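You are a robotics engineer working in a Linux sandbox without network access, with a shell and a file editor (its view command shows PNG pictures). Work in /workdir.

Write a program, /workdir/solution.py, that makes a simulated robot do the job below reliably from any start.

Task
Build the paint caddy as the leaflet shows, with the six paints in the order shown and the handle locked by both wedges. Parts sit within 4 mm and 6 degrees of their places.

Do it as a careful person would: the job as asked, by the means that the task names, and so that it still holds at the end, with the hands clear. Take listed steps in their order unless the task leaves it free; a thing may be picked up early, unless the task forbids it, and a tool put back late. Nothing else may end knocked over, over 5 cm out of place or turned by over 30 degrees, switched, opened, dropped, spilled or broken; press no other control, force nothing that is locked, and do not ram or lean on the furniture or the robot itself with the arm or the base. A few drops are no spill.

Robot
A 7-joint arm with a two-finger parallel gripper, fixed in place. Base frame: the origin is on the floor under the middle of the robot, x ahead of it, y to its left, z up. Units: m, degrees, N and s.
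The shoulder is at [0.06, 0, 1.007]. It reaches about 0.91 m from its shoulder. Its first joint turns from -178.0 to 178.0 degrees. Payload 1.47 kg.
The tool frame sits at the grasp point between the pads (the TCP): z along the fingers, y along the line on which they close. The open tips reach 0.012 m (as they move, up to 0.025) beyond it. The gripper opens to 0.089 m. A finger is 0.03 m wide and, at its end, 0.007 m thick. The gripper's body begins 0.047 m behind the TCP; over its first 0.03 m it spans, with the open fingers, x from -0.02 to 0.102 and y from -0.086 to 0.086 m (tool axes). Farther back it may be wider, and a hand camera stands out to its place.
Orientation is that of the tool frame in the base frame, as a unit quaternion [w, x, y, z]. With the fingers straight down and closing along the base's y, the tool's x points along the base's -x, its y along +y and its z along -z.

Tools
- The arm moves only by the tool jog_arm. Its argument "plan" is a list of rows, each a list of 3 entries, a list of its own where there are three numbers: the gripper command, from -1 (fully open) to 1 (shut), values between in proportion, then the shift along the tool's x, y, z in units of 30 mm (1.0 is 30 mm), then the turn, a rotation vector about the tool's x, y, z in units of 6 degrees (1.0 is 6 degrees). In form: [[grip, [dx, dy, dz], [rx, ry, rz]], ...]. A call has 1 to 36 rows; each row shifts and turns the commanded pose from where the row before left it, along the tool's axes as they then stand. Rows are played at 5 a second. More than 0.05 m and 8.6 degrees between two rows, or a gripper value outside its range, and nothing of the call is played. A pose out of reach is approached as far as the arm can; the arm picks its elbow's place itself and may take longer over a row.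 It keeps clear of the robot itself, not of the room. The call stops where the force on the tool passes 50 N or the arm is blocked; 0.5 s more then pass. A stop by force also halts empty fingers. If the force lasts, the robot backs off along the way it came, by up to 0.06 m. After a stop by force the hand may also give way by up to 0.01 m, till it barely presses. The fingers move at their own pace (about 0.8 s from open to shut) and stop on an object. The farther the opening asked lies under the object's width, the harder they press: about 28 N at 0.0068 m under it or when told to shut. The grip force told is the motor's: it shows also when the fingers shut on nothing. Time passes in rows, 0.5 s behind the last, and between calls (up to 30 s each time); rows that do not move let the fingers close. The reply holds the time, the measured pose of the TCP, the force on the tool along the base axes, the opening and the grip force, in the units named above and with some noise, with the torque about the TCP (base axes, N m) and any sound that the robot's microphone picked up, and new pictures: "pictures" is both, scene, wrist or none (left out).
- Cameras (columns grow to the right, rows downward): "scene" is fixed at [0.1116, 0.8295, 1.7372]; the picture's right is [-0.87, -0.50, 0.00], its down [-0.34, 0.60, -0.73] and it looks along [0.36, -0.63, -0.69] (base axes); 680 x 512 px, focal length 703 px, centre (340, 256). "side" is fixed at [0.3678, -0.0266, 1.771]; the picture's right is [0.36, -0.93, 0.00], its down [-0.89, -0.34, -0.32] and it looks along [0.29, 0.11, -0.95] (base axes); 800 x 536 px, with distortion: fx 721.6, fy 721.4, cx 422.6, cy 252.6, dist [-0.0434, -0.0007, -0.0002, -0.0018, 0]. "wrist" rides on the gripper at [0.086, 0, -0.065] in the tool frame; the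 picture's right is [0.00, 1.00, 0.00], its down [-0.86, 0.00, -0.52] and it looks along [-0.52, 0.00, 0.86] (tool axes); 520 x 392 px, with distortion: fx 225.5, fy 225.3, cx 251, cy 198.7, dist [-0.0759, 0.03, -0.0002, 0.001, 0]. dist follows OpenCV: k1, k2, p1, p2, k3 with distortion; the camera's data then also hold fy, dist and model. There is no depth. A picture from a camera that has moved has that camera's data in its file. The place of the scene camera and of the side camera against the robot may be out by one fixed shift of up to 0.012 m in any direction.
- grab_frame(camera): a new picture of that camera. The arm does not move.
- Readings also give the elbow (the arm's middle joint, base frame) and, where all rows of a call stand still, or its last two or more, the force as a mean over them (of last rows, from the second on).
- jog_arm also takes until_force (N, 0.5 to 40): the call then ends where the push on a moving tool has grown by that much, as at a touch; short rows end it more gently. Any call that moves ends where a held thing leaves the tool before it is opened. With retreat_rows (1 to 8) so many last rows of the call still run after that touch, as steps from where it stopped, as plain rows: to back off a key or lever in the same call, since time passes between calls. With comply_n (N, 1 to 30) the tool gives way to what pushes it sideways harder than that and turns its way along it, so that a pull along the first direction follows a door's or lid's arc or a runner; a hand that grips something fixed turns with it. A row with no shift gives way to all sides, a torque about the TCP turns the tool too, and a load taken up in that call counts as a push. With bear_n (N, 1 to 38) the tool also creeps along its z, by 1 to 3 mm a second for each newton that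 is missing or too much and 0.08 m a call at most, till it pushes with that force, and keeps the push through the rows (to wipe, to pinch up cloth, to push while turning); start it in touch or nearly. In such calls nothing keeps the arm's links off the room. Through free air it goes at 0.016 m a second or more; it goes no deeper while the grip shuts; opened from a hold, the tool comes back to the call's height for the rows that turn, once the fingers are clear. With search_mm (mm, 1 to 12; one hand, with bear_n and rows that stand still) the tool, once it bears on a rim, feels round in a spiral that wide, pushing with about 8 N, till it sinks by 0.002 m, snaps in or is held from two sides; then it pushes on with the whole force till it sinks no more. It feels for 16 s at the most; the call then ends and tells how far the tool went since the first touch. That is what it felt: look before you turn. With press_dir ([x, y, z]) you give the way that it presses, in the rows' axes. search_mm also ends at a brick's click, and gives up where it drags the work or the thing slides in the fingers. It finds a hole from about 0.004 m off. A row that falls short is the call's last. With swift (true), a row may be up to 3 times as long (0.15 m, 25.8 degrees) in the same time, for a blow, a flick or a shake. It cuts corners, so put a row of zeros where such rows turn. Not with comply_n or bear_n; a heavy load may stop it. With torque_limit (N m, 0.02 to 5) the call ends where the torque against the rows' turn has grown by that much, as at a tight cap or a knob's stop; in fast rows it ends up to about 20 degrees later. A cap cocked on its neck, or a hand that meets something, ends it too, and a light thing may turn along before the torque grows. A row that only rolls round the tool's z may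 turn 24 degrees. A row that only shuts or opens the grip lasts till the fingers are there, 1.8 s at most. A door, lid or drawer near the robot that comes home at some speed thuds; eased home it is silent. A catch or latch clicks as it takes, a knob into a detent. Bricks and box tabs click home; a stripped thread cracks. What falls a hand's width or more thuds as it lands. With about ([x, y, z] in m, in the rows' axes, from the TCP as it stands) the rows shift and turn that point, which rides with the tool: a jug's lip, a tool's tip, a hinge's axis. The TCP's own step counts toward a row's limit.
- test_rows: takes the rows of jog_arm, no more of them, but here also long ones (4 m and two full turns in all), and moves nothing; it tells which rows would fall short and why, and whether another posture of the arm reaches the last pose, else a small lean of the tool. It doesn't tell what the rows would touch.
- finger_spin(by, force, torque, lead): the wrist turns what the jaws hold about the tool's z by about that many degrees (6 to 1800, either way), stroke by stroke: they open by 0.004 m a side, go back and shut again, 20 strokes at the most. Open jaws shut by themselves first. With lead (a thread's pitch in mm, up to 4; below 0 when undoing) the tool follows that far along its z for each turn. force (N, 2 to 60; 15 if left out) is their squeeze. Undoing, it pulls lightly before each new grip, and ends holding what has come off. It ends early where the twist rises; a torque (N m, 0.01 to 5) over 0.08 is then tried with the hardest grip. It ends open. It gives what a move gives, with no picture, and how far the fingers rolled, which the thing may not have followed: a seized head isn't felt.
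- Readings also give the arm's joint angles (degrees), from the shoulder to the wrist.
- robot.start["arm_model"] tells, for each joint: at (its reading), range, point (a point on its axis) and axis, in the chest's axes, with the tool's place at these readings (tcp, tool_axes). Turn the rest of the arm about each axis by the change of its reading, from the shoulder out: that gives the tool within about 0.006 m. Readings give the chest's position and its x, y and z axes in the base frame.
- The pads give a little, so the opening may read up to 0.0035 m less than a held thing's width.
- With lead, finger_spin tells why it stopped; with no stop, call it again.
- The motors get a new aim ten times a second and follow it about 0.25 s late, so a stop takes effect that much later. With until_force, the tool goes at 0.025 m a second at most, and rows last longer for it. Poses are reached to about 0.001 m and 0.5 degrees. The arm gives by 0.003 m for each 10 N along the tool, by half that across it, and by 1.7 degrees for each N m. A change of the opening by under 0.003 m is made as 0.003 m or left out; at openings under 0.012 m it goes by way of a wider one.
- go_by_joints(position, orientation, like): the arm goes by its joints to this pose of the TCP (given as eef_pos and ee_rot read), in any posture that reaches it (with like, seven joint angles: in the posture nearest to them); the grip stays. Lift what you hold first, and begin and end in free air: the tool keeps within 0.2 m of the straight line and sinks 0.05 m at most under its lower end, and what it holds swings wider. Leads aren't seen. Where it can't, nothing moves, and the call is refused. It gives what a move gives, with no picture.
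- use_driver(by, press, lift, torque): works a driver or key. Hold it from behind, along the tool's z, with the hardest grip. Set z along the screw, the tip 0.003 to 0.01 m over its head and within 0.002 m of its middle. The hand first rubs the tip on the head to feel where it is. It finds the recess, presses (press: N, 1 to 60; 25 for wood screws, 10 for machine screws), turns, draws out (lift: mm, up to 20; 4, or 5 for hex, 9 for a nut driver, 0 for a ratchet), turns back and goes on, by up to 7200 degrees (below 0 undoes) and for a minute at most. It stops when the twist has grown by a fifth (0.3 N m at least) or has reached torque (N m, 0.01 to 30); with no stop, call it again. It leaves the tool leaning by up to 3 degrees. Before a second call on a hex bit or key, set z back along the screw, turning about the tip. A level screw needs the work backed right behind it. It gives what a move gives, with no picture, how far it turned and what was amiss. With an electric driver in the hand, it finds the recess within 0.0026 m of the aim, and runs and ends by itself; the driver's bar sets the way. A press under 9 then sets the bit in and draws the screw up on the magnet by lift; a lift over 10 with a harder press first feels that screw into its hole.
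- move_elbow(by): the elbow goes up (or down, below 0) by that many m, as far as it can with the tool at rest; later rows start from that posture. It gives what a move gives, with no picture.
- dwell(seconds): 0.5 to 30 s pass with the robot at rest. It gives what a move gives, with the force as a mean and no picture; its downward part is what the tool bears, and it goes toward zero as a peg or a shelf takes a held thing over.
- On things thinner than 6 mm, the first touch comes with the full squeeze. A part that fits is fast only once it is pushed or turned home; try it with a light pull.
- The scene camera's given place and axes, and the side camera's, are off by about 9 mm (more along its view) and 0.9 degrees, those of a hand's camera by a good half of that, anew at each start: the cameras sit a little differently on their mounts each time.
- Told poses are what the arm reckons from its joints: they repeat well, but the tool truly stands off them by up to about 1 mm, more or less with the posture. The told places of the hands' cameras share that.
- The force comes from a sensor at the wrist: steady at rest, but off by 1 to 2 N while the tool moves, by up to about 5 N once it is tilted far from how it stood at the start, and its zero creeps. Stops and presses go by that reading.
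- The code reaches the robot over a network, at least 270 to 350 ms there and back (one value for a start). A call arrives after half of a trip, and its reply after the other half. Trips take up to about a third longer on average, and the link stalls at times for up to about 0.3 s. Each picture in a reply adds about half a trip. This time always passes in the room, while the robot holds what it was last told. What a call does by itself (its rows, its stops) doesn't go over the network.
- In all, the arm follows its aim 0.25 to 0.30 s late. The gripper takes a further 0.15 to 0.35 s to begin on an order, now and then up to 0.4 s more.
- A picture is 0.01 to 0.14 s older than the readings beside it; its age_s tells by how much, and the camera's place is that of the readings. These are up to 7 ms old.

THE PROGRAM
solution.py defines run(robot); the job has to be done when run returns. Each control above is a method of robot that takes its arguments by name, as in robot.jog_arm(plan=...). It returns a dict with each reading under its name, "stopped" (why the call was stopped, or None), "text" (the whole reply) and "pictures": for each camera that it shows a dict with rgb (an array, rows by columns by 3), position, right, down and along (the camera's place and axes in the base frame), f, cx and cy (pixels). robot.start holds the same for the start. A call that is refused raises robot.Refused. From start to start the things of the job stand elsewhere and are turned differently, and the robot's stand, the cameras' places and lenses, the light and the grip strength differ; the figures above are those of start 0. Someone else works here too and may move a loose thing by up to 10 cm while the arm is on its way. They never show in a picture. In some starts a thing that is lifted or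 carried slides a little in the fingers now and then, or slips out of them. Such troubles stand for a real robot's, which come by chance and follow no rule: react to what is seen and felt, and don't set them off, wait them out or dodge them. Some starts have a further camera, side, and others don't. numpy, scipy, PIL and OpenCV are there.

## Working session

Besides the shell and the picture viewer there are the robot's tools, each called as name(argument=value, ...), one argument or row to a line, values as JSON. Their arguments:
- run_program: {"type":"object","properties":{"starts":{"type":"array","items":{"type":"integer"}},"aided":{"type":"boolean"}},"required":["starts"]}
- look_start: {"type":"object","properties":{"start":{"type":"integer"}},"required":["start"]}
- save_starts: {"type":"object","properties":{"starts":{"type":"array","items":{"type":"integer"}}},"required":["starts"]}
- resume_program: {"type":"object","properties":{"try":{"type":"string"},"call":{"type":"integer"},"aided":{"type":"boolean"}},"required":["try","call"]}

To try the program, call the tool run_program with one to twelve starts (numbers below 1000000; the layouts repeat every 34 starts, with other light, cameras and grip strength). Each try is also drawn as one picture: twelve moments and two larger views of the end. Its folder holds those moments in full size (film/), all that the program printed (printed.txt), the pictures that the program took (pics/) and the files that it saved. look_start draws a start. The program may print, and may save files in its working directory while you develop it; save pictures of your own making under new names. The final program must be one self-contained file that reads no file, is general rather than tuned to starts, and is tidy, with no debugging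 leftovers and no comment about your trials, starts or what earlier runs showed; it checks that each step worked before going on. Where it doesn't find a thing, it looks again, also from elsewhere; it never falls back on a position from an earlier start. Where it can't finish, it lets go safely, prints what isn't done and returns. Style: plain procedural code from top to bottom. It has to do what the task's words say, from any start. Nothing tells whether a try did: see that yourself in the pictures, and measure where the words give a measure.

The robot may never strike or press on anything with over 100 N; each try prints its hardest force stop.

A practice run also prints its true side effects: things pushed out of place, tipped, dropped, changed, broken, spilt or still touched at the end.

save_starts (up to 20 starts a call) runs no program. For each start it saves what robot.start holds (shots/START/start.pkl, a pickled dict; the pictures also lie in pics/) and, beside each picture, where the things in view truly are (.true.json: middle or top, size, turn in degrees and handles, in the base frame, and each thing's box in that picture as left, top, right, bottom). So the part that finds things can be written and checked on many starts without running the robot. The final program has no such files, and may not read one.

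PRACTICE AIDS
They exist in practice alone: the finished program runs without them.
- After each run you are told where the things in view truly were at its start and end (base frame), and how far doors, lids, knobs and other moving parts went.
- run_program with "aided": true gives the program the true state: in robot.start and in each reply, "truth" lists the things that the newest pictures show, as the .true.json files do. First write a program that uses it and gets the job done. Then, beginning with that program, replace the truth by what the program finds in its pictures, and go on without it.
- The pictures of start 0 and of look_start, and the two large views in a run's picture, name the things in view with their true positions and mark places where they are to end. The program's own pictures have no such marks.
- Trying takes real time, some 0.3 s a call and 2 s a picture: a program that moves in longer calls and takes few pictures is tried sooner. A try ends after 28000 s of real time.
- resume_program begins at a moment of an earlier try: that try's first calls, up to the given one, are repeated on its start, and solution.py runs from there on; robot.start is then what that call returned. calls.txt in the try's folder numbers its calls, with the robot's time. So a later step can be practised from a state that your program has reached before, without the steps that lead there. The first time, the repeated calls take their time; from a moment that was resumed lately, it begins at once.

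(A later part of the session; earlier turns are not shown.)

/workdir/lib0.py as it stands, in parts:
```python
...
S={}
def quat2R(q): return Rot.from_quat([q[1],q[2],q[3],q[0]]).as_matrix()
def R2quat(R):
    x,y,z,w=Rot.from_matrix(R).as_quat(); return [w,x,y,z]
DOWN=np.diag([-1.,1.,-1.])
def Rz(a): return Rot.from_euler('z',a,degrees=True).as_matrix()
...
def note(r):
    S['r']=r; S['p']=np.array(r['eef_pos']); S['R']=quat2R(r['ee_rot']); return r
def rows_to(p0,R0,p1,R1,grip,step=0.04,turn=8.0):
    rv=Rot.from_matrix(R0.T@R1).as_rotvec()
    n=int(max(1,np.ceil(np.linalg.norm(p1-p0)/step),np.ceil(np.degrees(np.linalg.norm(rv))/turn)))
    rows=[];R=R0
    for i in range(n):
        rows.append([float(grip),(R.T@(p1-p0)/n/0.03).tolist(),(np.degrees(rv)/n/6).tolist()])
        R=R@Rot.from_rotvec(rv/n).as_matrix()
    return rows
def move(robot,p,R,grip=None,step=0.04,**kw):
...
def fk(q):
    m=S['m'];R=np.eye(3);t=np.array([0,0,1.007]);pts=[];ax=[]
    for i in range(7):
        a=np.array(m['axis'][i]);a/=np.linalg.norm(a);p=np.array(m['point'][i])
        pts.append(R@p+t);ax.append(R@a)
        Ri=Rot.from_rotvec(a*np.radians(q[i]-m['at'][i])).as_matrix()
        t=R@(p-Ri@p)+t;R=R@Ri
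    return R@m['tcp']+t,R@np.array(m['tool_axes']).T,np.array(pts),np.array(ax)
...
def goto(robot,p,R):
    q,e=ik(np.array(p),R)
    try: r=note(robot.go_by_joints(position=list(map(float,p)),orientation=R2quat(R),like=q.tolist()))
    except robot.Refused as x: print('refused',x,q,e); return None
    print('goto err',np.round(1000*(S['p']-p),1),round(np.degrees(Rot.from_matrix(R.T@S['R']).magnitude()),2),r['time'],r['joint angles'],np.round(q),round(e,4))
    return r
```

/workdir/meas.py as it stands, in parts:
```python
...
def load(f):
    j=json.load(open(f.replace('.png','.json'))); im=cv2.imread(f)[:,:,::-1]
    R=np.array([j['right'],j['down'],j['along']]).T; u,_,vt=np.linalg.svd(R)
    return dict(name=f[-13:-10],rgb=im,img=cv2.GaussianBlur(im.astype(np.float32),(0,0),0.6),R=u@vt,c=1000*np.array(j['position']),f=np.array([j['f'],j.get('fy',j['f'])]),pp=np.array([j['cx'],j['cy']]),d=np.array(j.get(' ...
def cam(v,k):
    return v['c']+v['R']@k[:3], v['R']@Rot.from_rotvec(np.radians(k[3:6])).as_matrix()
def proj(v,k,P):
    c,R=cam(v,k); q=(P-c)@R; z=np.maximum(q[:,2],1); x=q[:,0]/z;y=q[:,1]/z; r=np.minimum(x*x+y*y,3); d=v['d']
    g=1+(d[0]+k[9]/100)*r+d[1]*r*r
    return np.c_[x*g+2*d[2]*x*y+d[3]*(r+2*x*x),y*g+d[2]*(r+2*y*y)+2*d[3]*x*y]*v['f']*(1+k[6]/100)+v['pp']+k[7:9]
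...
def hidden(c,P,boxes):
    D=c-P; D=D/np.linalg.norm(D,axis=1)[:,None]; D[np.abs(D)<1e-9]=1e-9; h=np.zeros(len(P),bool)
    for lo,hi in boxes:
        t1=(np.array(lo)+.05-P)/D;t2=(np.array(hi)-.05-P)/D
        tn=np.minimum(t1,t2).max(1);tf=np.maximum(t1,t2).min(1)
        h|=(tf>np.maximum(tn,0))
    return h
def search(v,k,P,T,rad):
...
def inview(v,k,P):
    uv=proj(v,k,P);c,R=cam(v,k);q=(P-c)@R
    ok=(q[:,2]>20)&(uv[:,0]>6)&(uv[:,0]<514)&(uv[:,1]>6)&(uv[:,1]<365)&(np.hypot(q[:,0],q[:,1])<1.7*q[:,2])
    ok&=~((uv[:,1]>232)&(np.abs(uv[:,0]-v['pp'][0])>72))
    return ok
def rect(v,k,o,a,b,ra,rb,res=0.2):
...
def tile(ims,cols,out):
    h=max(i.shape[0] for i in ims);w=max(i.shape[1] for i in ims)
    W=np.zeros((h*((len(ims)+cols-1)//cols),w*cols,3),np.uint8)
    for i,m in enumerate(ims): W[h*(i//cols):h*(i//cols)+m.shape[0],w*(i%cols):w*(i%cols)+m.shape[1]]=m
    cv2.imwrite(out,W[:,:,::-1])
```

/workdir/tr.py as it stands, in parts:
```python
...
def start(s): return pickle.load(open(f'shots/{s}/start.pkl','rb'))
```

View /workdir/pics/a.png

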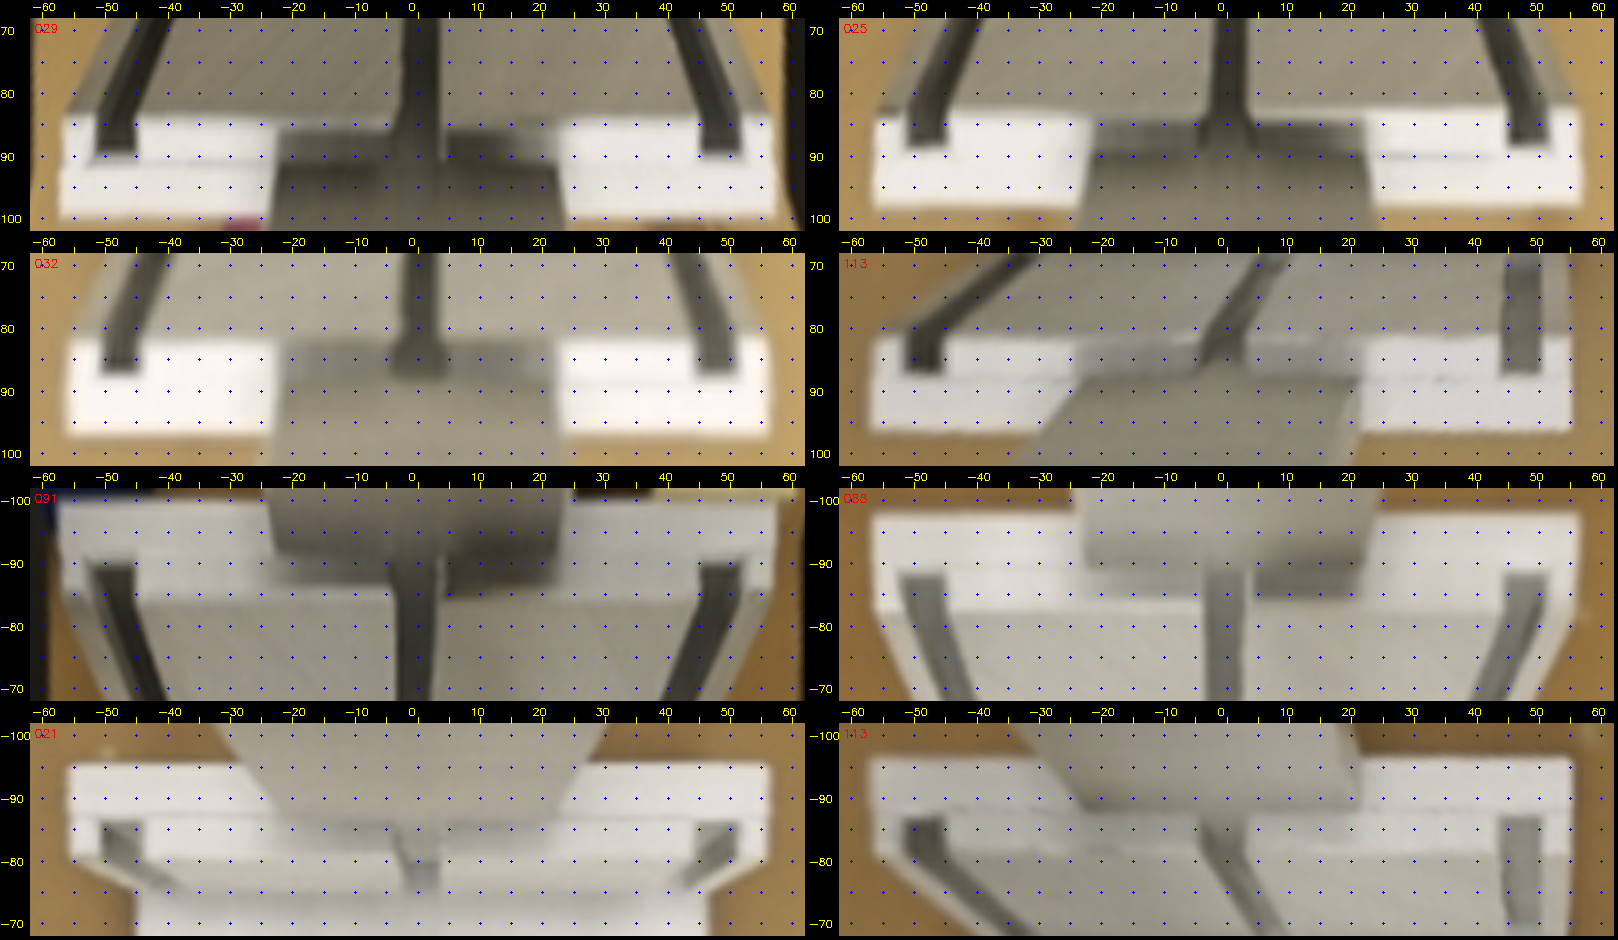

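View /workdir/pics/b.png

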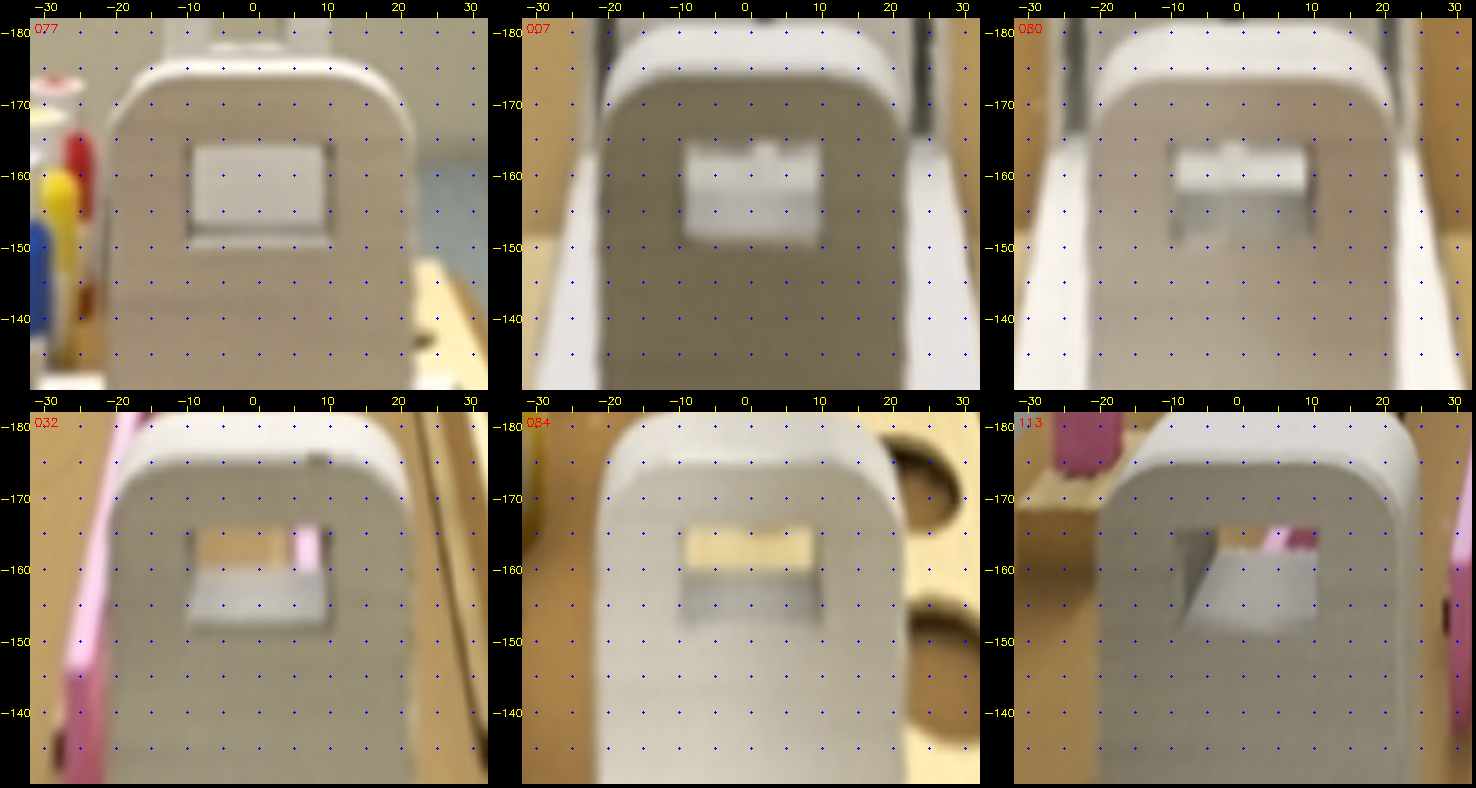

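```bash
cd /workdir; sed -i "s/pp=np.array(\[j\['cx'\],j\['cy'\]\])/pp=np.array([j['cx'],j['cy']])-0.5/" meas.py; cat > cal2.py <<'E'
from meas import *
run='runs/006_start4'
V=[load(f) for f in sorted(glob.glob(run+'/pics/*wrist.png'))[1:]]
D=dict(wz=61,wi=80,wo=95,wx=55,g0=44,g1=50.5,gy=86,gc=3.3,fz=9,pi=86,po=95,px=21.5,pz=174,hx=10,h0=151,h1=165,
 dx=33,dy=-255,dz=16,dw=55,dl=95,nw=23,ny=85,hr=18,hpx=24,hpy=52,
 Hx=-140,Hy=0,Hz=22,Hw=9,Hl=114,s0=96,s1=103,sw=5,
 pt=3,pl=85.5,ph=51,py=255,p0=-45,p1=10,p2=65,
 Wx=-135,Wy0=215,Wy1=290,Wz=56,Ww=11,Wt=3,kz=26,kx=15,ky=11,
 cz=99.5,cr=13,ci=9,bx=-45,bw=150,bl=380,by=0,rz=10,ri=3.5,ro=9.5,rl=60)
def seg(a,b,n):
    a=np.array(a,float);b=np.array(b,float);t=(np.arange(n)+.5)/n
    return a+t[:,None]*(b-a),np.tile((b-a)/np.linalg.norm(b-a),(n,1))
def circ(c,r,n=20):
    a=np.arange(n)*2*np.pi/n
    return np.array(c)+r*np.c_[np.cos(a),np.sin(a),0*a],np.c_[-np.sin(a),np.cos(a),0*a]
def model(d):
    globals().update(d);E=[];B=[]
    for s in(-1,1):
        for t in(-1,1):
            E+=[seg((t*25,s*wo,wz),(t*(wx-2),s*wo,wz),6),seg((t*25,s*wi,wz),(t*(g0-2),s*wi,wz),4),seg((t*wx,s*(wi+2),wz),(t*wx,s*(wo-2),wz),4),
                seg((t*g0,s*(wi+1.5),wz),(t*g0,s*(gy-1.5),wz),2),seg((t*g1,s*(wi+1.5),wz),(t*g1,s*(gy-1.5),wz),2),seg((t*(g0+2),s*gy,wz),(t*(g1-2),s*gy,wz),2),
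                seg((t*g0,s*wi,15),(t*g0,s*wi,55),6),seg((t*g1,s*wi,15),(t*g1,s*wi,55),6),seg((t*gc,s*wi,15),(t*gc,s*wi,55),6),seg((t*6,s*wi,fz),(t*40,s*wi,fz),5),
                seg((t*wx,s*2,fz),(t*wx,s*75,fz),8)]
            for y in(pi,po): E+=[seg((t*px,s*y,125),(t*px,s*y,160),5),seg((t*hx,s*y,h0+2),(t*hx,s*y,h1-2),3)]
            B+=[(np.minimum((t*gc,s*wi,0),(t*g0,s*wo,wz)),np.maximum((t*gc,s*wi,0),(t*g0,s*wo,wz))),(np.minimum((t*g1,s*wi,0),(t*wx,s*wo,wz)),np.maximum((t*g1,s*wi,0),(t*wx,s*wo,wz))),
                (np.minimum((t*hx,s*pi,0),(t*px,s*po,pz)),np.maximum((t*hx,s*pi,0),(t*px,s*po,pz)))]
            E+=[seg((dx+t*(nw+2),dy+s*dl,dz),(dx+t*(dw-2),dy+s*dl,dz),5),seg((dx+t*nw,dy+s*(ny+2),dz),(dx+t*nw,dy+s*(dl-2),dz),3),seg((dx+t*2,dy+s*ny,dz),(dx+t*(nw-2),dy+s*ny,dz),4),seg((dx+t*dw,dy,dz),(dx+t*dw,dy+s*90,dz),10)]
            E+=[seg((Hx+t*Hw,Hy,Hz),(Hx+t*Hw,Hy+s*105,Hz),10),seg((Hx+t*sw,Hy+s*(s0+2),Hz),(Hx+t*sw,Hy+s*(s1-2),Hz),2)]
        for y in(pi,po): E+=[seg((-8,s*y,z),(8,s*y,z),4) for z in(h0,h1,pz)]
        ys=sorted((s*pi,s*po));B+=[((-px,ys[0],0),(px,ys[1],h0)),((-px,ys[0],h1),(px,ys[1],pz)),((-wx,ys[0],0),(wx,ys[1],wz))]
        E+=[circ((dx+s*hpx,dy+j*hpy,dz),hr) for j in(-1,0,1)]
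        E+=[seg((Hx-3,Hy+s*y,Hz),(Hx+3,Hy+s*y,Hz),3) for y in(s0,s1,Hl)]
        for p in(p0,p1,p2):
            E+=[seg((p+s*pt,py-80,ph),(p+s*pt,py+80,ph),14),seg((p-1,py+s*pl,ph),(p+1,py+s*pl,ph),2)]+[seg((p+t*pt,py+s*pl,15),(p+t*pt,py+s*pl,45),4) for t in(-1,1)]
        for w in(Wy0,Wy1):
            E+=[seg((Wx-7,w+s*Wt,Wz),(Wx+7,w+s*Wt,Wz),4),seg((Wx+s*Ww,w-1,Wz),(Wx+s*Ww,w+1,Wz),2),seg((Wx-10,w+s*ky,kz),(Wx+10,w+s*ky,kz),4),seg((Wx+s*kx,w-8,kz),(Wx+s*kx,w+8,kz),4)]
        E+=[seg((bx+s*bw,by-370,0),(bx+s*bw,by+370,0),60),seg((bx-140,by+s*bl,0),(bx+140,by+s*bl,0),25)]
    for x in(-80,-150):
        for y in(-185,-255,-325): E+=[circ((x,y,cz),cr,12),circ((x,y,cz),ci,12)];B+=[((x-14,y-14,0),(x+14,y+14,cz))]
    B+=[((p-pt,py-pl,0),(p+pt,py+pl,ph)) for p in(p0,p1,p2)]+[((Wx-Ww,w-Wt,30),(Wx+Ww,w+Wt,Wz)) for w in(Wy0,Wy1)]
    return np.concatenate([e[0] for e in E]),np.concatenate([e[1] for e in E]),B
kk=np.load(run+'/k.npy');k=np.r_[kk[:6],0,0,0,0];O=kk[10:]
names=list(D);x0=np.array(list(D.values()),float);x=x0.copy()
for it,rad in enumerate([4,3,3,2,2,1.5,1.5]):
    P,T,B=model(dict(zip(names,x)));M=[]
    dP=np.stack([model(dict(zip(names,x+0.01*e)))[0]-P for e in np.eye(len(x))],-1)/0.01
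    JJ=[];rr=[]
    for v in V:
        ok=np.where(inview(v,k,P+O)&~hidden(cam(v,k)[0]-O,P,B))[0]
        q,n,g=search(v,k,P[ok]+O,T[ok],rad);ok=ok[g];q=q[g];n=n[g];p=P[ok]+O
        f=lambda k,p:((proj(v,k,p)-q)*n).sum(1); r=f(k,p)
        Jp=np.stack([f(k,p+0.01*e)-r for e in np.eye(3)],1)/0.01
        Jk=np.stack([f(k+0.01*e,p)-r for e in np.eye(10)[:6]],1)/0.01
        JJ.append(np.c_[Jk,Jp,np.einsum('ij,ijk->ik',Jp,dP[ok])]);rr.append(r)
    J=np.concatenate(JJ);r=np.concatenate(rr);d=np.zeros(J.shape[1])
    for j in range(5):
        w=1/(1+((r+J@d)/(rad/5))**2);H=J.T@(w[:,None]*J)+0.02*np.eye(len(d));d=-np.linalg.solve(H,J.T@(w*r))
    k[:6]+=d[:6];O=O+d[6:9];x+=d[9:]
    print(rad,k[:6],O,np.median(np.abs(r)),len(r))
print(', '.join('%s=%.2f'%(a,b) for a,b in zip(names,x)))
np.save(run+'/k.npy',np.r_[k,O])
ims=[]
P,T,B=model(dict(zip(names,x)))
for v in V:
    if v['name'] not in ('113','014','043','070'): continue
    im=cv2.resize(v['rgb'],None,fx=2,fy=2,interpolation=cv2.INTER_CUBIC)[:620].copy()
    ok=inview(v,k,P+O)&~hidden(cam(v,k)[0]-O,P,B)
    for u in proj(v,k,P[ok]+O): cv2.circle(im,tuple(np.round((u*2+.5)*16).astype(int)),12,(0,0,255),-1,cv2.LINE_AA,4)
    ims.append(im)
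tile(ims,2,'pics/a.png')
E
python3 cal2.py
```

```text
4 [-3.59 -1.66  3.19  0.12 -0.03 -0.12] [592.42  10.83 748.74] 0.3192300266653989 11786
3 [-3.57 -1.68  3.23  0.12 -0.03 -0.12] [592.43  10.83 748.75] 0.19430439107985198 11765
3 [-3.57 -1.68  3.23  0.12 -0.03 -0.12] [592.43  10.83 748.75] 0.1882547132484192 11770
2 [-3.56 -1.63  3.19  0.12 -0.03 -0.12] [592.43  10.83 748.84] 0.18310570667188403 11657
2 [-3.56 -1.63  3.18  0.12 -0.03 -0.12] [592.43  10.83 748.84] 0.18023641379459204 11652
1.5 [-3.56 -1.61  3.17  0.12 -0.03 -0.12] [592.43  10.83 748.87] 0.17638437392110093 11547
1.5 [-3.56 -1.6   3.17  0.12 -0.03 -0.12] [592.43  10.83 748.87] 0.17367760810646438 11541
wz=59.74, wi=80.00, wo=95.01, wx=54.98, g0=43.78, g1=50.22, gy=85.77, gc=3.18, fz=8.55, pi=86.10, po=94.85, px=21.77, pz=173.75, hx=9.27, h0=149.78, h1=163.82, dx=32.91, dy=-254.84, dz=15.50, dw=55.07, dl=95.02, nw=22.53, ny=85.46, hr=17.98, hpx=23.47, hpy=53.93, Hx=-139.97, Hy=0.05, Hz=21.83, Hw=8.68, Hl=113.54, s0=95.64, s1=103.06, sw=4.85, pt=3.03, pl=84.94, ph=49.98, py=254.73, p0=-44.97, p1=10.02, p2=65.05, Wx=-134.95, Wy0=214.81, Wy1=289.74, Wz=55.64, Ww=10.39, Wt=3.02, kz=25.52, kx=15.11, ky=12.08, cz=99.68, cr=12.76, ci=8.66, bx=-45.02, bw=149.70, bl=379.32, by=-0.02, rz=10.00, ri=3.50, ro=9.50, rl=60.00
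```

View /workdir/pics/a.png

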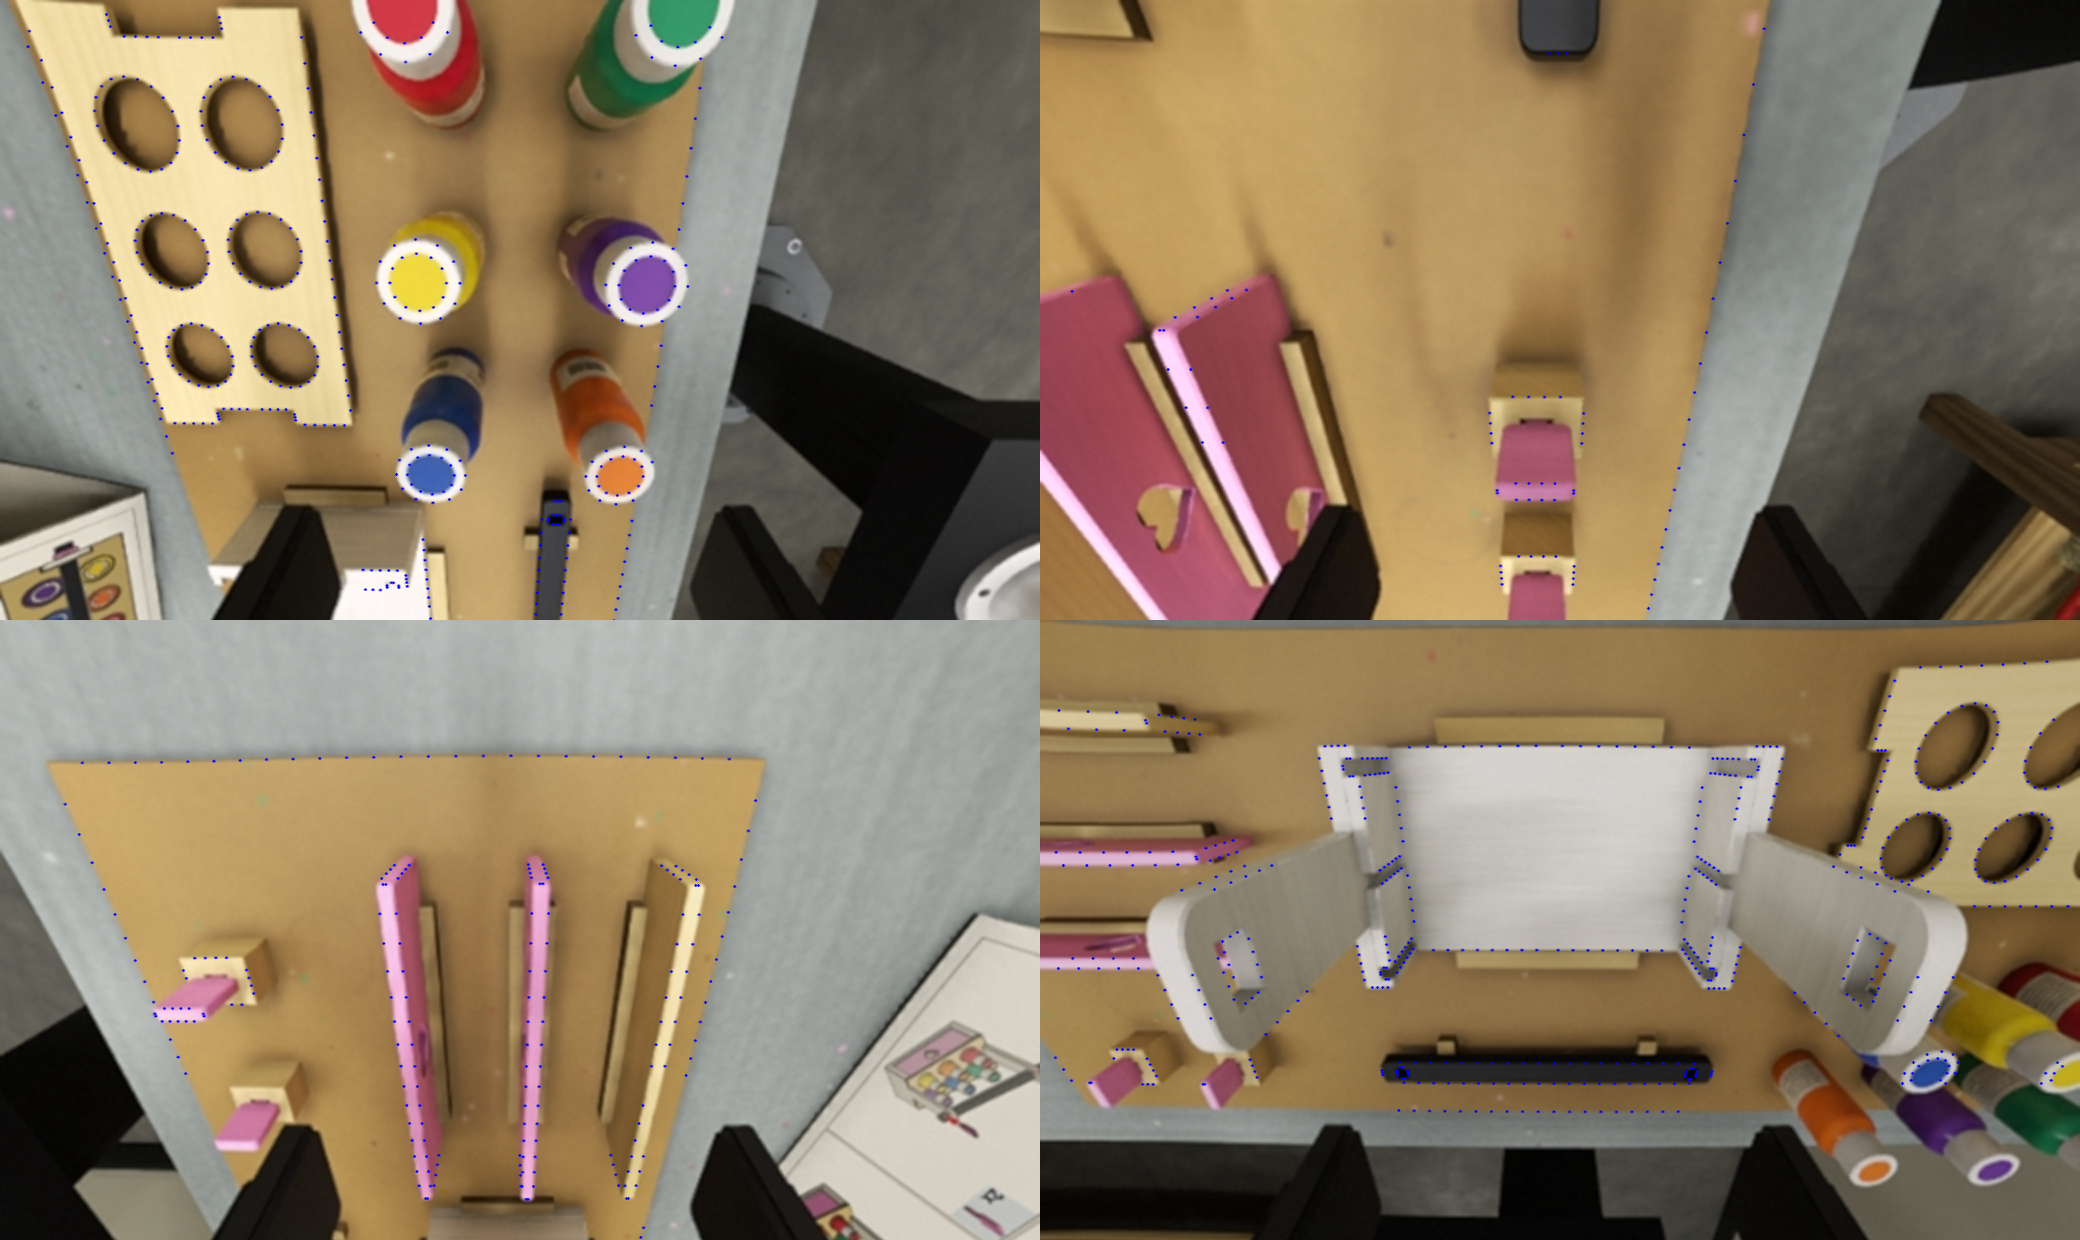

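```bash
cd /workdir; cat > body.py <<'E'
def run(robot):
    note(robot.start); S['g']=-1; S['m']=robot.start['arm_model']
    c=robot.start['pictures']['side']
    ctr=c['position']+0.42*c['along']
    # tool y along the view
    z=-c['down']; 
    for k,y in enumerate([c['along'],c['right']]):
        R=np.c_[np.cross(y,z),y,z]; u,_,vt=np.linalg.svd(R); R=u@vt
        p=ctr+0.05*z
        try: note(robot.go_by_joints(position=p.tolist(),orientation=R2quat(R)))
        except robot.Refused as x: print(x); continue
        for g in ([-1,0.2,0.87] if k else [0.87]):
            r=note(robot.jog_arm(plan=[[g,[0,0,0],[0,0,0]]]*3))
            print(g,r['finger_gap'],r['eef_pos'],r['ee_rot'])
            robot.grab_frame(camera='side')
    goto(robot,np.array([0.5,0.06,1.0]),Rz(90)@DOWN)
    for g in (-1,-0.5,0,0.2,0.5,0.7,0.8,0.9,1,0.6):
        r=note(robot.jog_arm(plan=[[g,[0,0,0],[0,0,0]]])); print(g,r['finger_gap'],r['grip_force'],r['time'],r['eef_pos'])
    S['g']=0.6
    print('small steps')
    for d in [(0,0,0)]*2+[(0.3,0,0)]*5+[(-0.3,0,0)]*5+[(0,0.3,0)]*5+[(0,-0.3,0)]*5+[(0,0,0.3)]*4+[(0,0,-0.3)]*4:
        r=note(robot.jog_arm(plan=[[0.6,(np.array(d)/30).tolist(),[0,0,0]]])); print(d,r['eef_pos'],r['ee_rot'],r['ft_force'])
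    for d in [(0,0,0.15)]*4+[(0,0,-0.15)]*4:
        r=note(robot.jog_arm(plan=[[0.6,[0,0,0],(np.array(d)/6).tolist()]])); print('rot',d,r['eef_pos'],r['ee_rot'],r['joint angles'])
    for p in [(0.7,0.06,1.0),(0.6,0.2,0.98),(0.55,-0.1,1.02)]:
        for i in range(4): move(robot,np.array(p),Rz(90)@DOWN)
    # stretch
    move(robot,np.array([0.6,0.3,0.95]),Rz(90)@DOWN)
    move(robot,np.array([0.6,0.3,0.84]),Rz(90)@DOWN)
    for rr in np.arange(0.68,0.735,0.005):
        p=np.array([0.06+rr*np.cos(0.45),rr*np.sin(0.45),0.84])
        move(robot,p,Rz(90)@DOWN); print(round(rr,3),np.linalg.norm(fk(S['r']['joint angles'])[2][5]-[0.06,0,1.007]))
E
cat lib0.py body.py > solution.py
```

```text
(no output)
```

run_program(
  starts=[0],
  aided=true,
)

```text
start 0: the program ran to its end; ended at 120 s after 84 calls; force stops 0; side effects: none; picture: runs/007_start0/film.png
truly, at the start (base frame, m): caddy side middle [0.647, 0.315, 0.774], turned -90.0 degrees; caddy side middle [0.702, 0.315, 0.774], turned -90.0 degrees; caddy divider middle [0.757, 0.315, 0.774], turned -90.0 degrees; bottle deck middle [0.725, -0.195, 0.762], turned -90.0 degrees; sealed red paint middle [0.612, -0.265, 0.799], turned -82.0 degrees; sealed orange paint middle [0.542, -0.125, 0.799], turned -104.0 degrees; sealed yellow paint middle [0.612, -0.195, 0.799], turned -70.0 degrees; sealed green paint middle [0.542, -0.265, 0.799], turned -95.0 degrees; sealed blue paint middle [0.612, -0.125, 0.799], turned -78.0 degrees; sealed purple paint middle [0.542, -0.195, 0.799], turned -108.0 degrees; caddy handle middle [0.552, 0.06, 0.765], turned -90.0 degrees; handle wedge middle [0.557, 0.275, 0.778], turned -90.0 degrees; handle wedge middle [0.557, 0.35, 0.778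], turned -90.0 degrees; caddy base middle [0.692, 0.06, 0.836], turned -90.0 degrees; paint caddy work board middle [0.647, 0.06, 0.757], turned -90.0 degrees
truly, at the end (base frame, m): caddy side middle [0.647, 0.315, 0.774], turned -90.0 degrees; caddy side middle [0.702, 0.315, 0.774], turned -90.0 degrees; caddy divider middle [0.757, 0.315, 0.774], turned -90.0 degrees; bottle deck middle [0.725, -0.195, 0.762], turned -90.0 degrees; sealed red paint middle [0.612, -0.265, 0.799], turned -82.0 degrees; sealed orange paint middle [0.542, -0.125, 0.799], turned -104.0 degrees; sealed yellow paint middle [0.612, -0.195, 0.799], turned -70.0 degrees; sealed green paint middle [0.542, -0.265, 0.799], turned -95.0 degrees; sealed blue paint middle [0.612, -0.125, 0.799], turned -78.0 degrees; sealed purple paint middle [0.542, -0.195, 0.799], turned -108.0 degrees; caddy handle middle [0.552, 0.06, 0.765], turned -90.0 degrees; handle wedge middle [0.557, 0.275, 0.778], turned -90.0 degrees; handle wedge middle [0.557, 0.35, 0.778], turned -90.0 degrees; caddy base middle [0.692, 0.06, 0.836], turned -90.0 degrees; paint caddy work board middle [0.647, 0.06, 0.757], turned -90.0 degrees
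.15) [0.5001, 0.0599, 0.9998] [-0.002, -0.706, 0.708, 0.001] [5.7, -5.8, 2.0, 117.9, 0.2, 68.1, 97.8]
move err mm [-0.1  0.5  1.6] deg 0.36 85.2 [5.0, 36.6, 0.7, 60.0, -0.4, 83.2, 95.3]
move err mm [ 0.1  0.2 -0.1] deg 0.23 87.1 [5.0, 36.5, 0.6, 60.5, -0.4, 82.8, 95.8]
move err mm [0.1 0.2 0.1] deg 0.23 88.2 [5.0, 36.5, 0.6, 60.5, -0.4, 82.8, 95.8]
move err mm [ 0.3 -0.4 -0.5] deg 0.61 89.4 [4.8, 37.5, 0.8, 58.8, -0.2, 84.1, 95.1]
move err mm [-0.6  0.8 -0.4] deg 0.3 91.4 [17.2, 20.1, 3.9, 88.8, -1.6, 71.0, 111.7]
move err mm [ 0.4 -0.7 -0.4] deg 0.2 92.5 [17.1, 20.2, 3.9, 88.7, -1.5, 71.0, 111.5]
move err mm [-0.2  0.3  0.9] deg 0.53 93.6 [16.9, 20.2, 4.0, 88.5, -1.1, 71.3, 110.7]
move err mm [ 0.4 -0.6 -0.5] deg 0.2 94.7 [17.1, 20.2, 3.9, 88.7, -1.6, 71.0, 111.5]
move err mm [0.2 1.  1.2] deg 0.11 97.2 [-2.3, 4.3, -9.4, 102.9, 0.6, 72.9, 78.2]
move err mm [ 0.5 -0.1 -0.3] deg 0.24 98.3 [-2.3, 4.5, -9.5, 102.9, 0.5, 72.7, 78.2]
move err mm [-0.8  0.2 -0.3] deg 0.33 99.4 [-2.4, 3.9, -9.5, 103.7, 0.8, 72.1, 78.0]
move err mm [ 0.9 -0.4  0.1] deg 0.27 100.5 [-2.3, 4.5, -9.5, 102.8, 0.5, 72.7, 78.1]
move err mm [-2.2  0.   2.3] deg 0.36 103.6 [24.5, 29.7, 6.2, 79.2, -3.0, 71.2, 120.7]
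move err mm [0.1 0.5 0.4] deg 0.34 106.0 [25.1, 36.0, 5.1, 88.0, -3.8, 56.1, 121.1]
move err mm [ 0.3 -0.3  0.3] deg 0.2 107.4 [23.5, 50.6, 3.9, 62.9, -3.3, 66.7, 117.5]
0.68 0.6099217665923423
move err mm [-0.8 -0.1 -1.1] deg 0.27 108.5 [23.7, 52.1, 3.8, 60.6, -3.3, 67.7, 117.4]
0.685 0.6142175931904073
move err mm [-0.5  0.5 -0.2] deg 0.4 110.4 [23.8, 52.9, 3.8, 59.0, -3.3, 67.8, 117.4]
0.69 0.6170614306871672
move err mm [ 0.1 -0.3  0.2] deg 0.42 111.5 [23.8, 55.5, 3.8, 54.3, -3.3, 70.5, 116.8]
0.695 0.6247232680194532
move err mm [-0.  -0.2  0.4] deg 0.2 112.7 [24.1, 57.4, 3.6, 50.9, -3.2, 71.9, 117.2]
0.7 0.629616645878858
move err mm [-0.3 -0.1 -0.6] deg 0.2 113.8 [24.3, 59.5, 3.6, 47.2, -3.2, 73.5, 117.2]
0.705 0.634316824710418
move err mm [ 0.3 -0.  -0.2] deg 0.49 115.0 [24.3, 61.2, 3.6, 44.2, -3.3, 74.4, 116.5]
0.71 0.6376461695766134
move err mm [0.8 0.2 1.1] deg 0.2 116.1 [24.7, 66.0, 3.4, 35.1, -3.2, 78.9, 116.8]
0.715 0.6450832412478087
move err mm [-1.   0.5 -0.2] deg 0.16 117.2 [25.1, 70.7, 3.3, 26.7, -3.1, 82.6, 116.7]
0.72 0.6483652185580535
move err mm [-4.6 -2.3 -0.4] deg 0.08 118.6 [25.1, 72.1, 3.4, 24.2, -3.3, 83.8, 116.6]
0.725 0.6486744886900995
move err mm [-9.2 -5.  -0.8] deg 0.16 119.8 [25.0, 72.2, 3.4, 24.1, -3.3, 83.8, 116.6]
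0.73 0.6486804812542739
```

```bash
cd /workdir; head -56 runs/007_start0/printed.txt | cut -c1-130; ls runs/007_start0/pics; cat > r2.py <<'E'
from meas import *
import re
from lib0 import quat2R
L=open('runs/007_start0/printed.txt').read().splitlines()[:4]
F=sorted(glob.glob('runs/007_start0/pics/*side.png'))[1:]
ims=[]
for i,(l,f) in enumerate(zip(L,F)):
    a,b=[eval(x) for x in re.findall(r'\[.*?\]',l)]; R=quat2R(b); v=load(f)
    if i==2: continue
    ims.append(rect(v,np.zeros(10),1000*np.array(a),R[:,0 if i==0 else 1],R[:,2],(-110,120),(-190,45),0.36))
tile(ims,3,'pics/a.png')
E
python3 r2.py
```

```text
0.87 0.0067 [0.5355, 0.0381, 1.3878] [0.668, -0.482, 0.331, -0.461]
-1 0.0888 [0.5359, 0.0384, 1.3878] [-0.146, 0.576, 0.107, 0.797]
0.2 0.0352 [0.5359, 0.0384, 1.3878] [-0.146, 0.576, 0.107, 0.797]
0.87 0.0067 [0.5359, 0.0384, 1.3878] [-0.146, 0.576, 0.107, 0.797]
goto err [-0.1 -0.1 -0.1] 0.28 23.8 [5.8, -5.9, 2.0, 118.0, 0.1, 68.1, 97.9] [  8.  -6.   0. 118.   0.  68.  98.] 0.0
-1 0.0888 0.2 25.9 [0.5001, 0.06, 0.9999]
-0.5 0.067 0.2 27.4 [0.5001, 0.06, 0.9999]
0 0.0448 0.0 29.2 [0.5001, 0.06, 0.9999]
0.2 0.0359 0.0 30.7 [0.5001, 0.06, 0.9999]
0.5 0.0218 0.0 32.3 [0.5001, 0.06, 0.9999]
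0.7 0.0129 0.0 34.0 [0.5001, 0.06, 0.9999]
0.8 0.0081 0.0 35.5 [0.5001, 0.06, 0.9999]
0.9 0.0041 0.0 37.3 [0.5001, 0.06, 0.9999]
1 0.0 22.7 38.8 [0.5001, 0.06, 0.9999]
0.6 0.0181 0.0 40.3 [0.5001, 0.06, 0.9999]
small steps
(0, 0, 0) [0.5001, 0.06, 0.9999] [-0.002, -0.706, 0.708, 0.0] [0.3, -0.2, -0.2]
(0, 0, 0) [0.5001, 0.06, 0.9999] [-0.002, -0.706, 0.708, 0.0] [0.2, -0.4, -0.1]
(0.3, 0, 0) [0.5001, 0.06, 0.9999] [-0.002, -0.706, 0.708, 0.0] [0.3, -0.2, -0.1]
(0.3, 0, 0) [0.5001, 0.06, 0.9999] [-0.002, -0.706, 0.708, 0.0] [0.3, -0.2, -0.1]
(0.3, 0, 0) [0.5007, 0.0591, 1.0001] [-0.002, -0.706, 0.708, 0.0] [0.1, 0.0, -0.2]
(0.3, 0, 0) [0.5006, 0.0593, 1.0001] [-0.002, -0.706, 0.708, 0.0] [0.0, -0.2, -0.1]
(0.3, 0, 0) [0.4995, 0.0587, 1.0001] [-0.002, -0.706, 0.708, 0.0] [0.0, -0.1, -0.1]
(-0.3, 0, 0) [0.4996, 0.0588, 1.0] [-0.002, -0.706, 0.708, 0.0] [0.1, 0.0, 0.0]
(-0.3, 0, 0) [0.4995, 0.0588, 1.0001] [-0.002, -0.706, 0.708, 0.0] [0.0, -0.1, 0.0]
(-0.3, 0, 0) [0.5005, 0.059, 0.9999] [-0.002, -0.706, 0.708, 0.0] [0.1, 0.0, -0.1]
(-0.3, 0, 0) [0.5, 0.06, 1.0] [-0.002, -0.706, 0.708, 0.0] [0.1, 0.0, -0.1]
(-0.3, 0, 0) [0.5001, 0.0596, 0.9999] [-0.002, -0.706, 0.708, 0.0] [0.1, -0.1, -0.1]
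(0, 0.3, 0) [0.5001, 0.0596, 0.9999] [-0.002, -0.706, 0.708, 0.0] [0.1, 0.0, 0.0]
(0, 0.3, 0) [0.5001, 0.0596, 0.9999] [-0.002, -0.706, 0.708, 0.0] [0.1, 0.0, -0.1]
(0, 0.3, 0) [0.4988, 0.0603, 1.0001] [-0.002, -0.706, 0.708, 0.0] [0.0, -0.2, 0.0]
(0, 0.3, 0) [0.4988, 0.0603, 1.0] [-0.002, -0.706, 0.708, 0.0] [0.0, -0.1, -0.1]
(0, 0.3, 0) [0.4988, 0.0603, 1.0] [-0.002, -0.706, 0.708, 0.0] [0.2, -0.1, -0.1]
(0, -0.3, 0) [0.4988, 0.0603, 1.0] [-0.002, -0.706, 0.708, 0.0] [0.1, 0.0, 0.0]
(0, -0.3, 0) [0.4988, 0.0603, 1.0] [-0.002, -0.706, 0.708, 0.0] [0.2, -0.1, 0.0]
(0, -0.3, 0) [0.4988, 0.0603, 1.0] [-0.002, -0.706, 0.708, 0.0] [0.2, 0.0, -0.1]
(0, -0.3, 0) [0.5, 0.0596, 0.9998] [-0.002, -0.706, 0.708, 0.0] [0.0, -0.1, -0.2]
(0, -0.3, 0) [0.4999, 0.0596, 0.9999] [-0.002, -0.706, 0.708, 0.0] [0.1, -0.1, 0.1]
(0, 0, 0.3) [0.4999, 0.0596, 0.9999] [-0.002, -0.706, 0.708, 0.0] [0.0, 0.0, 0.0]
(0, 0, 0.3) [0.4999, 0.0596, 0.9999] [-0.002, -0.706, 0.708, 0.0] [0.0, -0.2, -0.1]
(0, 0, 0.3) [0.5, 0.0596, 0.9988] [-0.002, -0.706, 0.708, 0.0] [0.2, 0.0, 0.0]
(0, 0, 0.3) [0.5, 0.0596, 0.9989] [-0.002, -0.706, 0.708, 0.0] [0.2, -0.1, -0.2]
(0, 0, -0.3) [0.5, 0.0596, 0.9989] [-0.002, -0.706, 0.708, 0.0] [0.2, 0.0, 0.0]
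(0, 0, -0.3) [0.5, 0.0596, 0.9989] [-0.002, -0.706, 0.708, 0.0] [0.2, 0.0, 0.0]
(0, 0, -0.3) [0.5002, 0.06, 0.9999] [-0.002, -0.706, 0.708, 0.0] [0.3, 0.0, 0.0]
(0, 0, -0.3) [0.5001, 0.0599, 0.9998] [-0.002, -0.706, 0.708, 0.0] [0.4, 0.0, 0.0]
rot (0, 0, 0.15) [0.5001, 0.0599, 0.9998] [-0.002, -0.706, 0.708, 0.0] [5.7, -5.8, 2.0, 117.9, 0.2, 68.1, 97.8]
rot (0, 0, 0.15) [0.5001, 0.0599, 0.9998] [-0.002, -0.706, 0.708, 0.0] [5.7, -5.8, 2.0, 117.9, 0.2, 68.1, 97.8]
rot (0, 0, 0.15) [0.5001, 0.0599, 0.9998] [-0.002, -0.706, 0.708, 0.0] [5.7, -5.8, 2.0, 117.9, 0.2, 68.1, 97.8]
rot (0, 0, 0.15) [0.5001, 0.0599, 0.9998] [-0.002, -0.703, 0.711, 0.001] [5.7, -5.8, 2.0, 117.9, 0.2, 68.1, 98.3]
rot (0, 0, -0.15) [0.5001, 0.0599, 0.9998] [-0.002, -0.703, 0.711, 0.001] [5.7, -5.8, 2.0, 117.9, 0.2, 68.1, 98.3]
rot (0, 0, -0.15) [0.5001, 0.0599, 0.9998] [-0.002, -0.706, 0.708, 0.001] [5.7, -5.8, 2.0, 117.9, 0.2, 68.1, 97.8]
rot (0, 0, -0.15) [0.5001, 0.0599, 0.9998] [-0.002, -0.706, 0.708, 0.001] [5.7, -5.8, 2.0, 117.9, 0.2, 68.1, 97.8]
rot (0, 0, -0.15) [0.5001, 0.0599, 0.9998] [-0.002, -0.706, 0.708, 0.001] [5.7, -5.8, 2.0, 117.9, 0.2, 68.1, 97.8]
move err mm [-0.1  0.5  1.6] deg 0.36 85.2 [5.0, 36.6, 0.7, 60.0, -0.4, 83.2, 95.3]
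move err mm [ 0.1  0.2 -0.1] deg 0.23 87.1 [5.0, 36.5, 0.6, 60.5, -0.4, 82.8, 95.8]
000_scene.json
000_scene.png
000_side.json
000_side.png
000_wrist.json
000_wrist.png
004_side.json
004_side.png
008_side.json
008_side.png
011_side.json
011_side.png
013_side.json
013_side.png
```

View /workdir/pics/a.png

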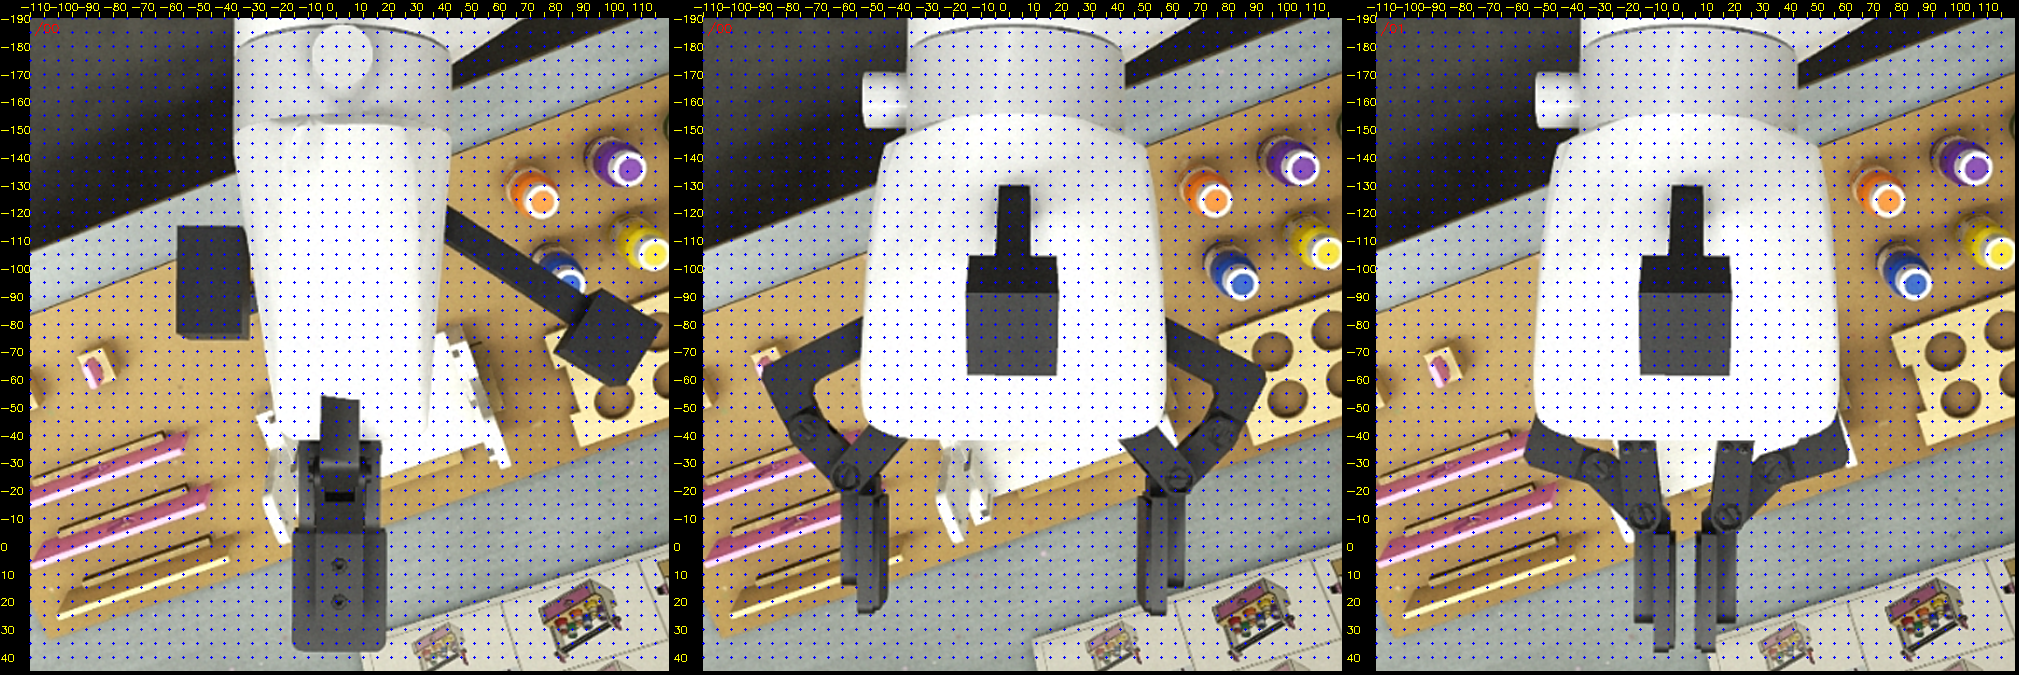

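```bash
cd /workdir; cat > body.py <<'E'
def run(robot):
    note(robot.start); S['g']=0.6; S['m']=robot.start['arm_model']
    R0=Rz(90)@DOWN
    goto(robot,np.array([0.66,0.06,1.0]),R0)
    C={'p':np.array([0.66,0.06,1.0]),'R':R0}
    def path(way,**kw):
        rows=[]
        for p,R in way:
            rows+=rows_to(C['p'],C['R'],p,R,0.6); C['p'],C['R']=p,R
        return note(robot.jog_arm(plan=rows,**kw))
    def err(p,R): return np.r_[1000*(S['p']-p),np.degrees(Rot.from_matrix(S['R']@R.T).as_rotvec())]
    def off(p,R,e): return p+e[:3]/1000,Rot.from_rotvec(np.radians(e[3:])).as_matrix()@R
    np.set_printoptions(precision=2,suppress=True,linewidth=150)
    rng=np.random.default_rng(0)
    a=np.array([4,4,6,1,1,1.5])
    for t in range(4):
        p=np.array([0.62,0.05,1.02])+rng.uniform(-1,1,3)*[0.08,0.1,0.02]
        path([(p,R0)]); print('plain',err(p,R0))
        robot.dwell(seconds=2); note(robot.dwell(seconds=0.5)); print('dwell',err(p,R0))
        path([off(p,R0,a*f) for f in (1,-.8,.65,-.5,.4,-.3,.2,-.1,0)]); print('dither',err(p,R0))
        c=np.zeros(6)
        for i in range(4):
            path([off(p,R0,c+a),off(p,R0,c+a),off(p,R0,c)]); e=err(p,R0); print(' re',e); c-=e
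        for i in range(6):
            path([off(p,R0,c+[0,0,-1.5*(i+1),0,0,0])]); print('  down',err(p,R0))
    p=np.array([0.66,0.05,1.02]); path([(p,R0)])
    for i in range(8):
        path([off(p,R0,np.array([0,0,-5*(i+1),0,0,0]))],until_force=5); print('  slow',err(p,R0),S['r']['time'])
    print(S['r']['text'])
E
cat lib0.py body.py > solution.py
```

```text
(no output)
```

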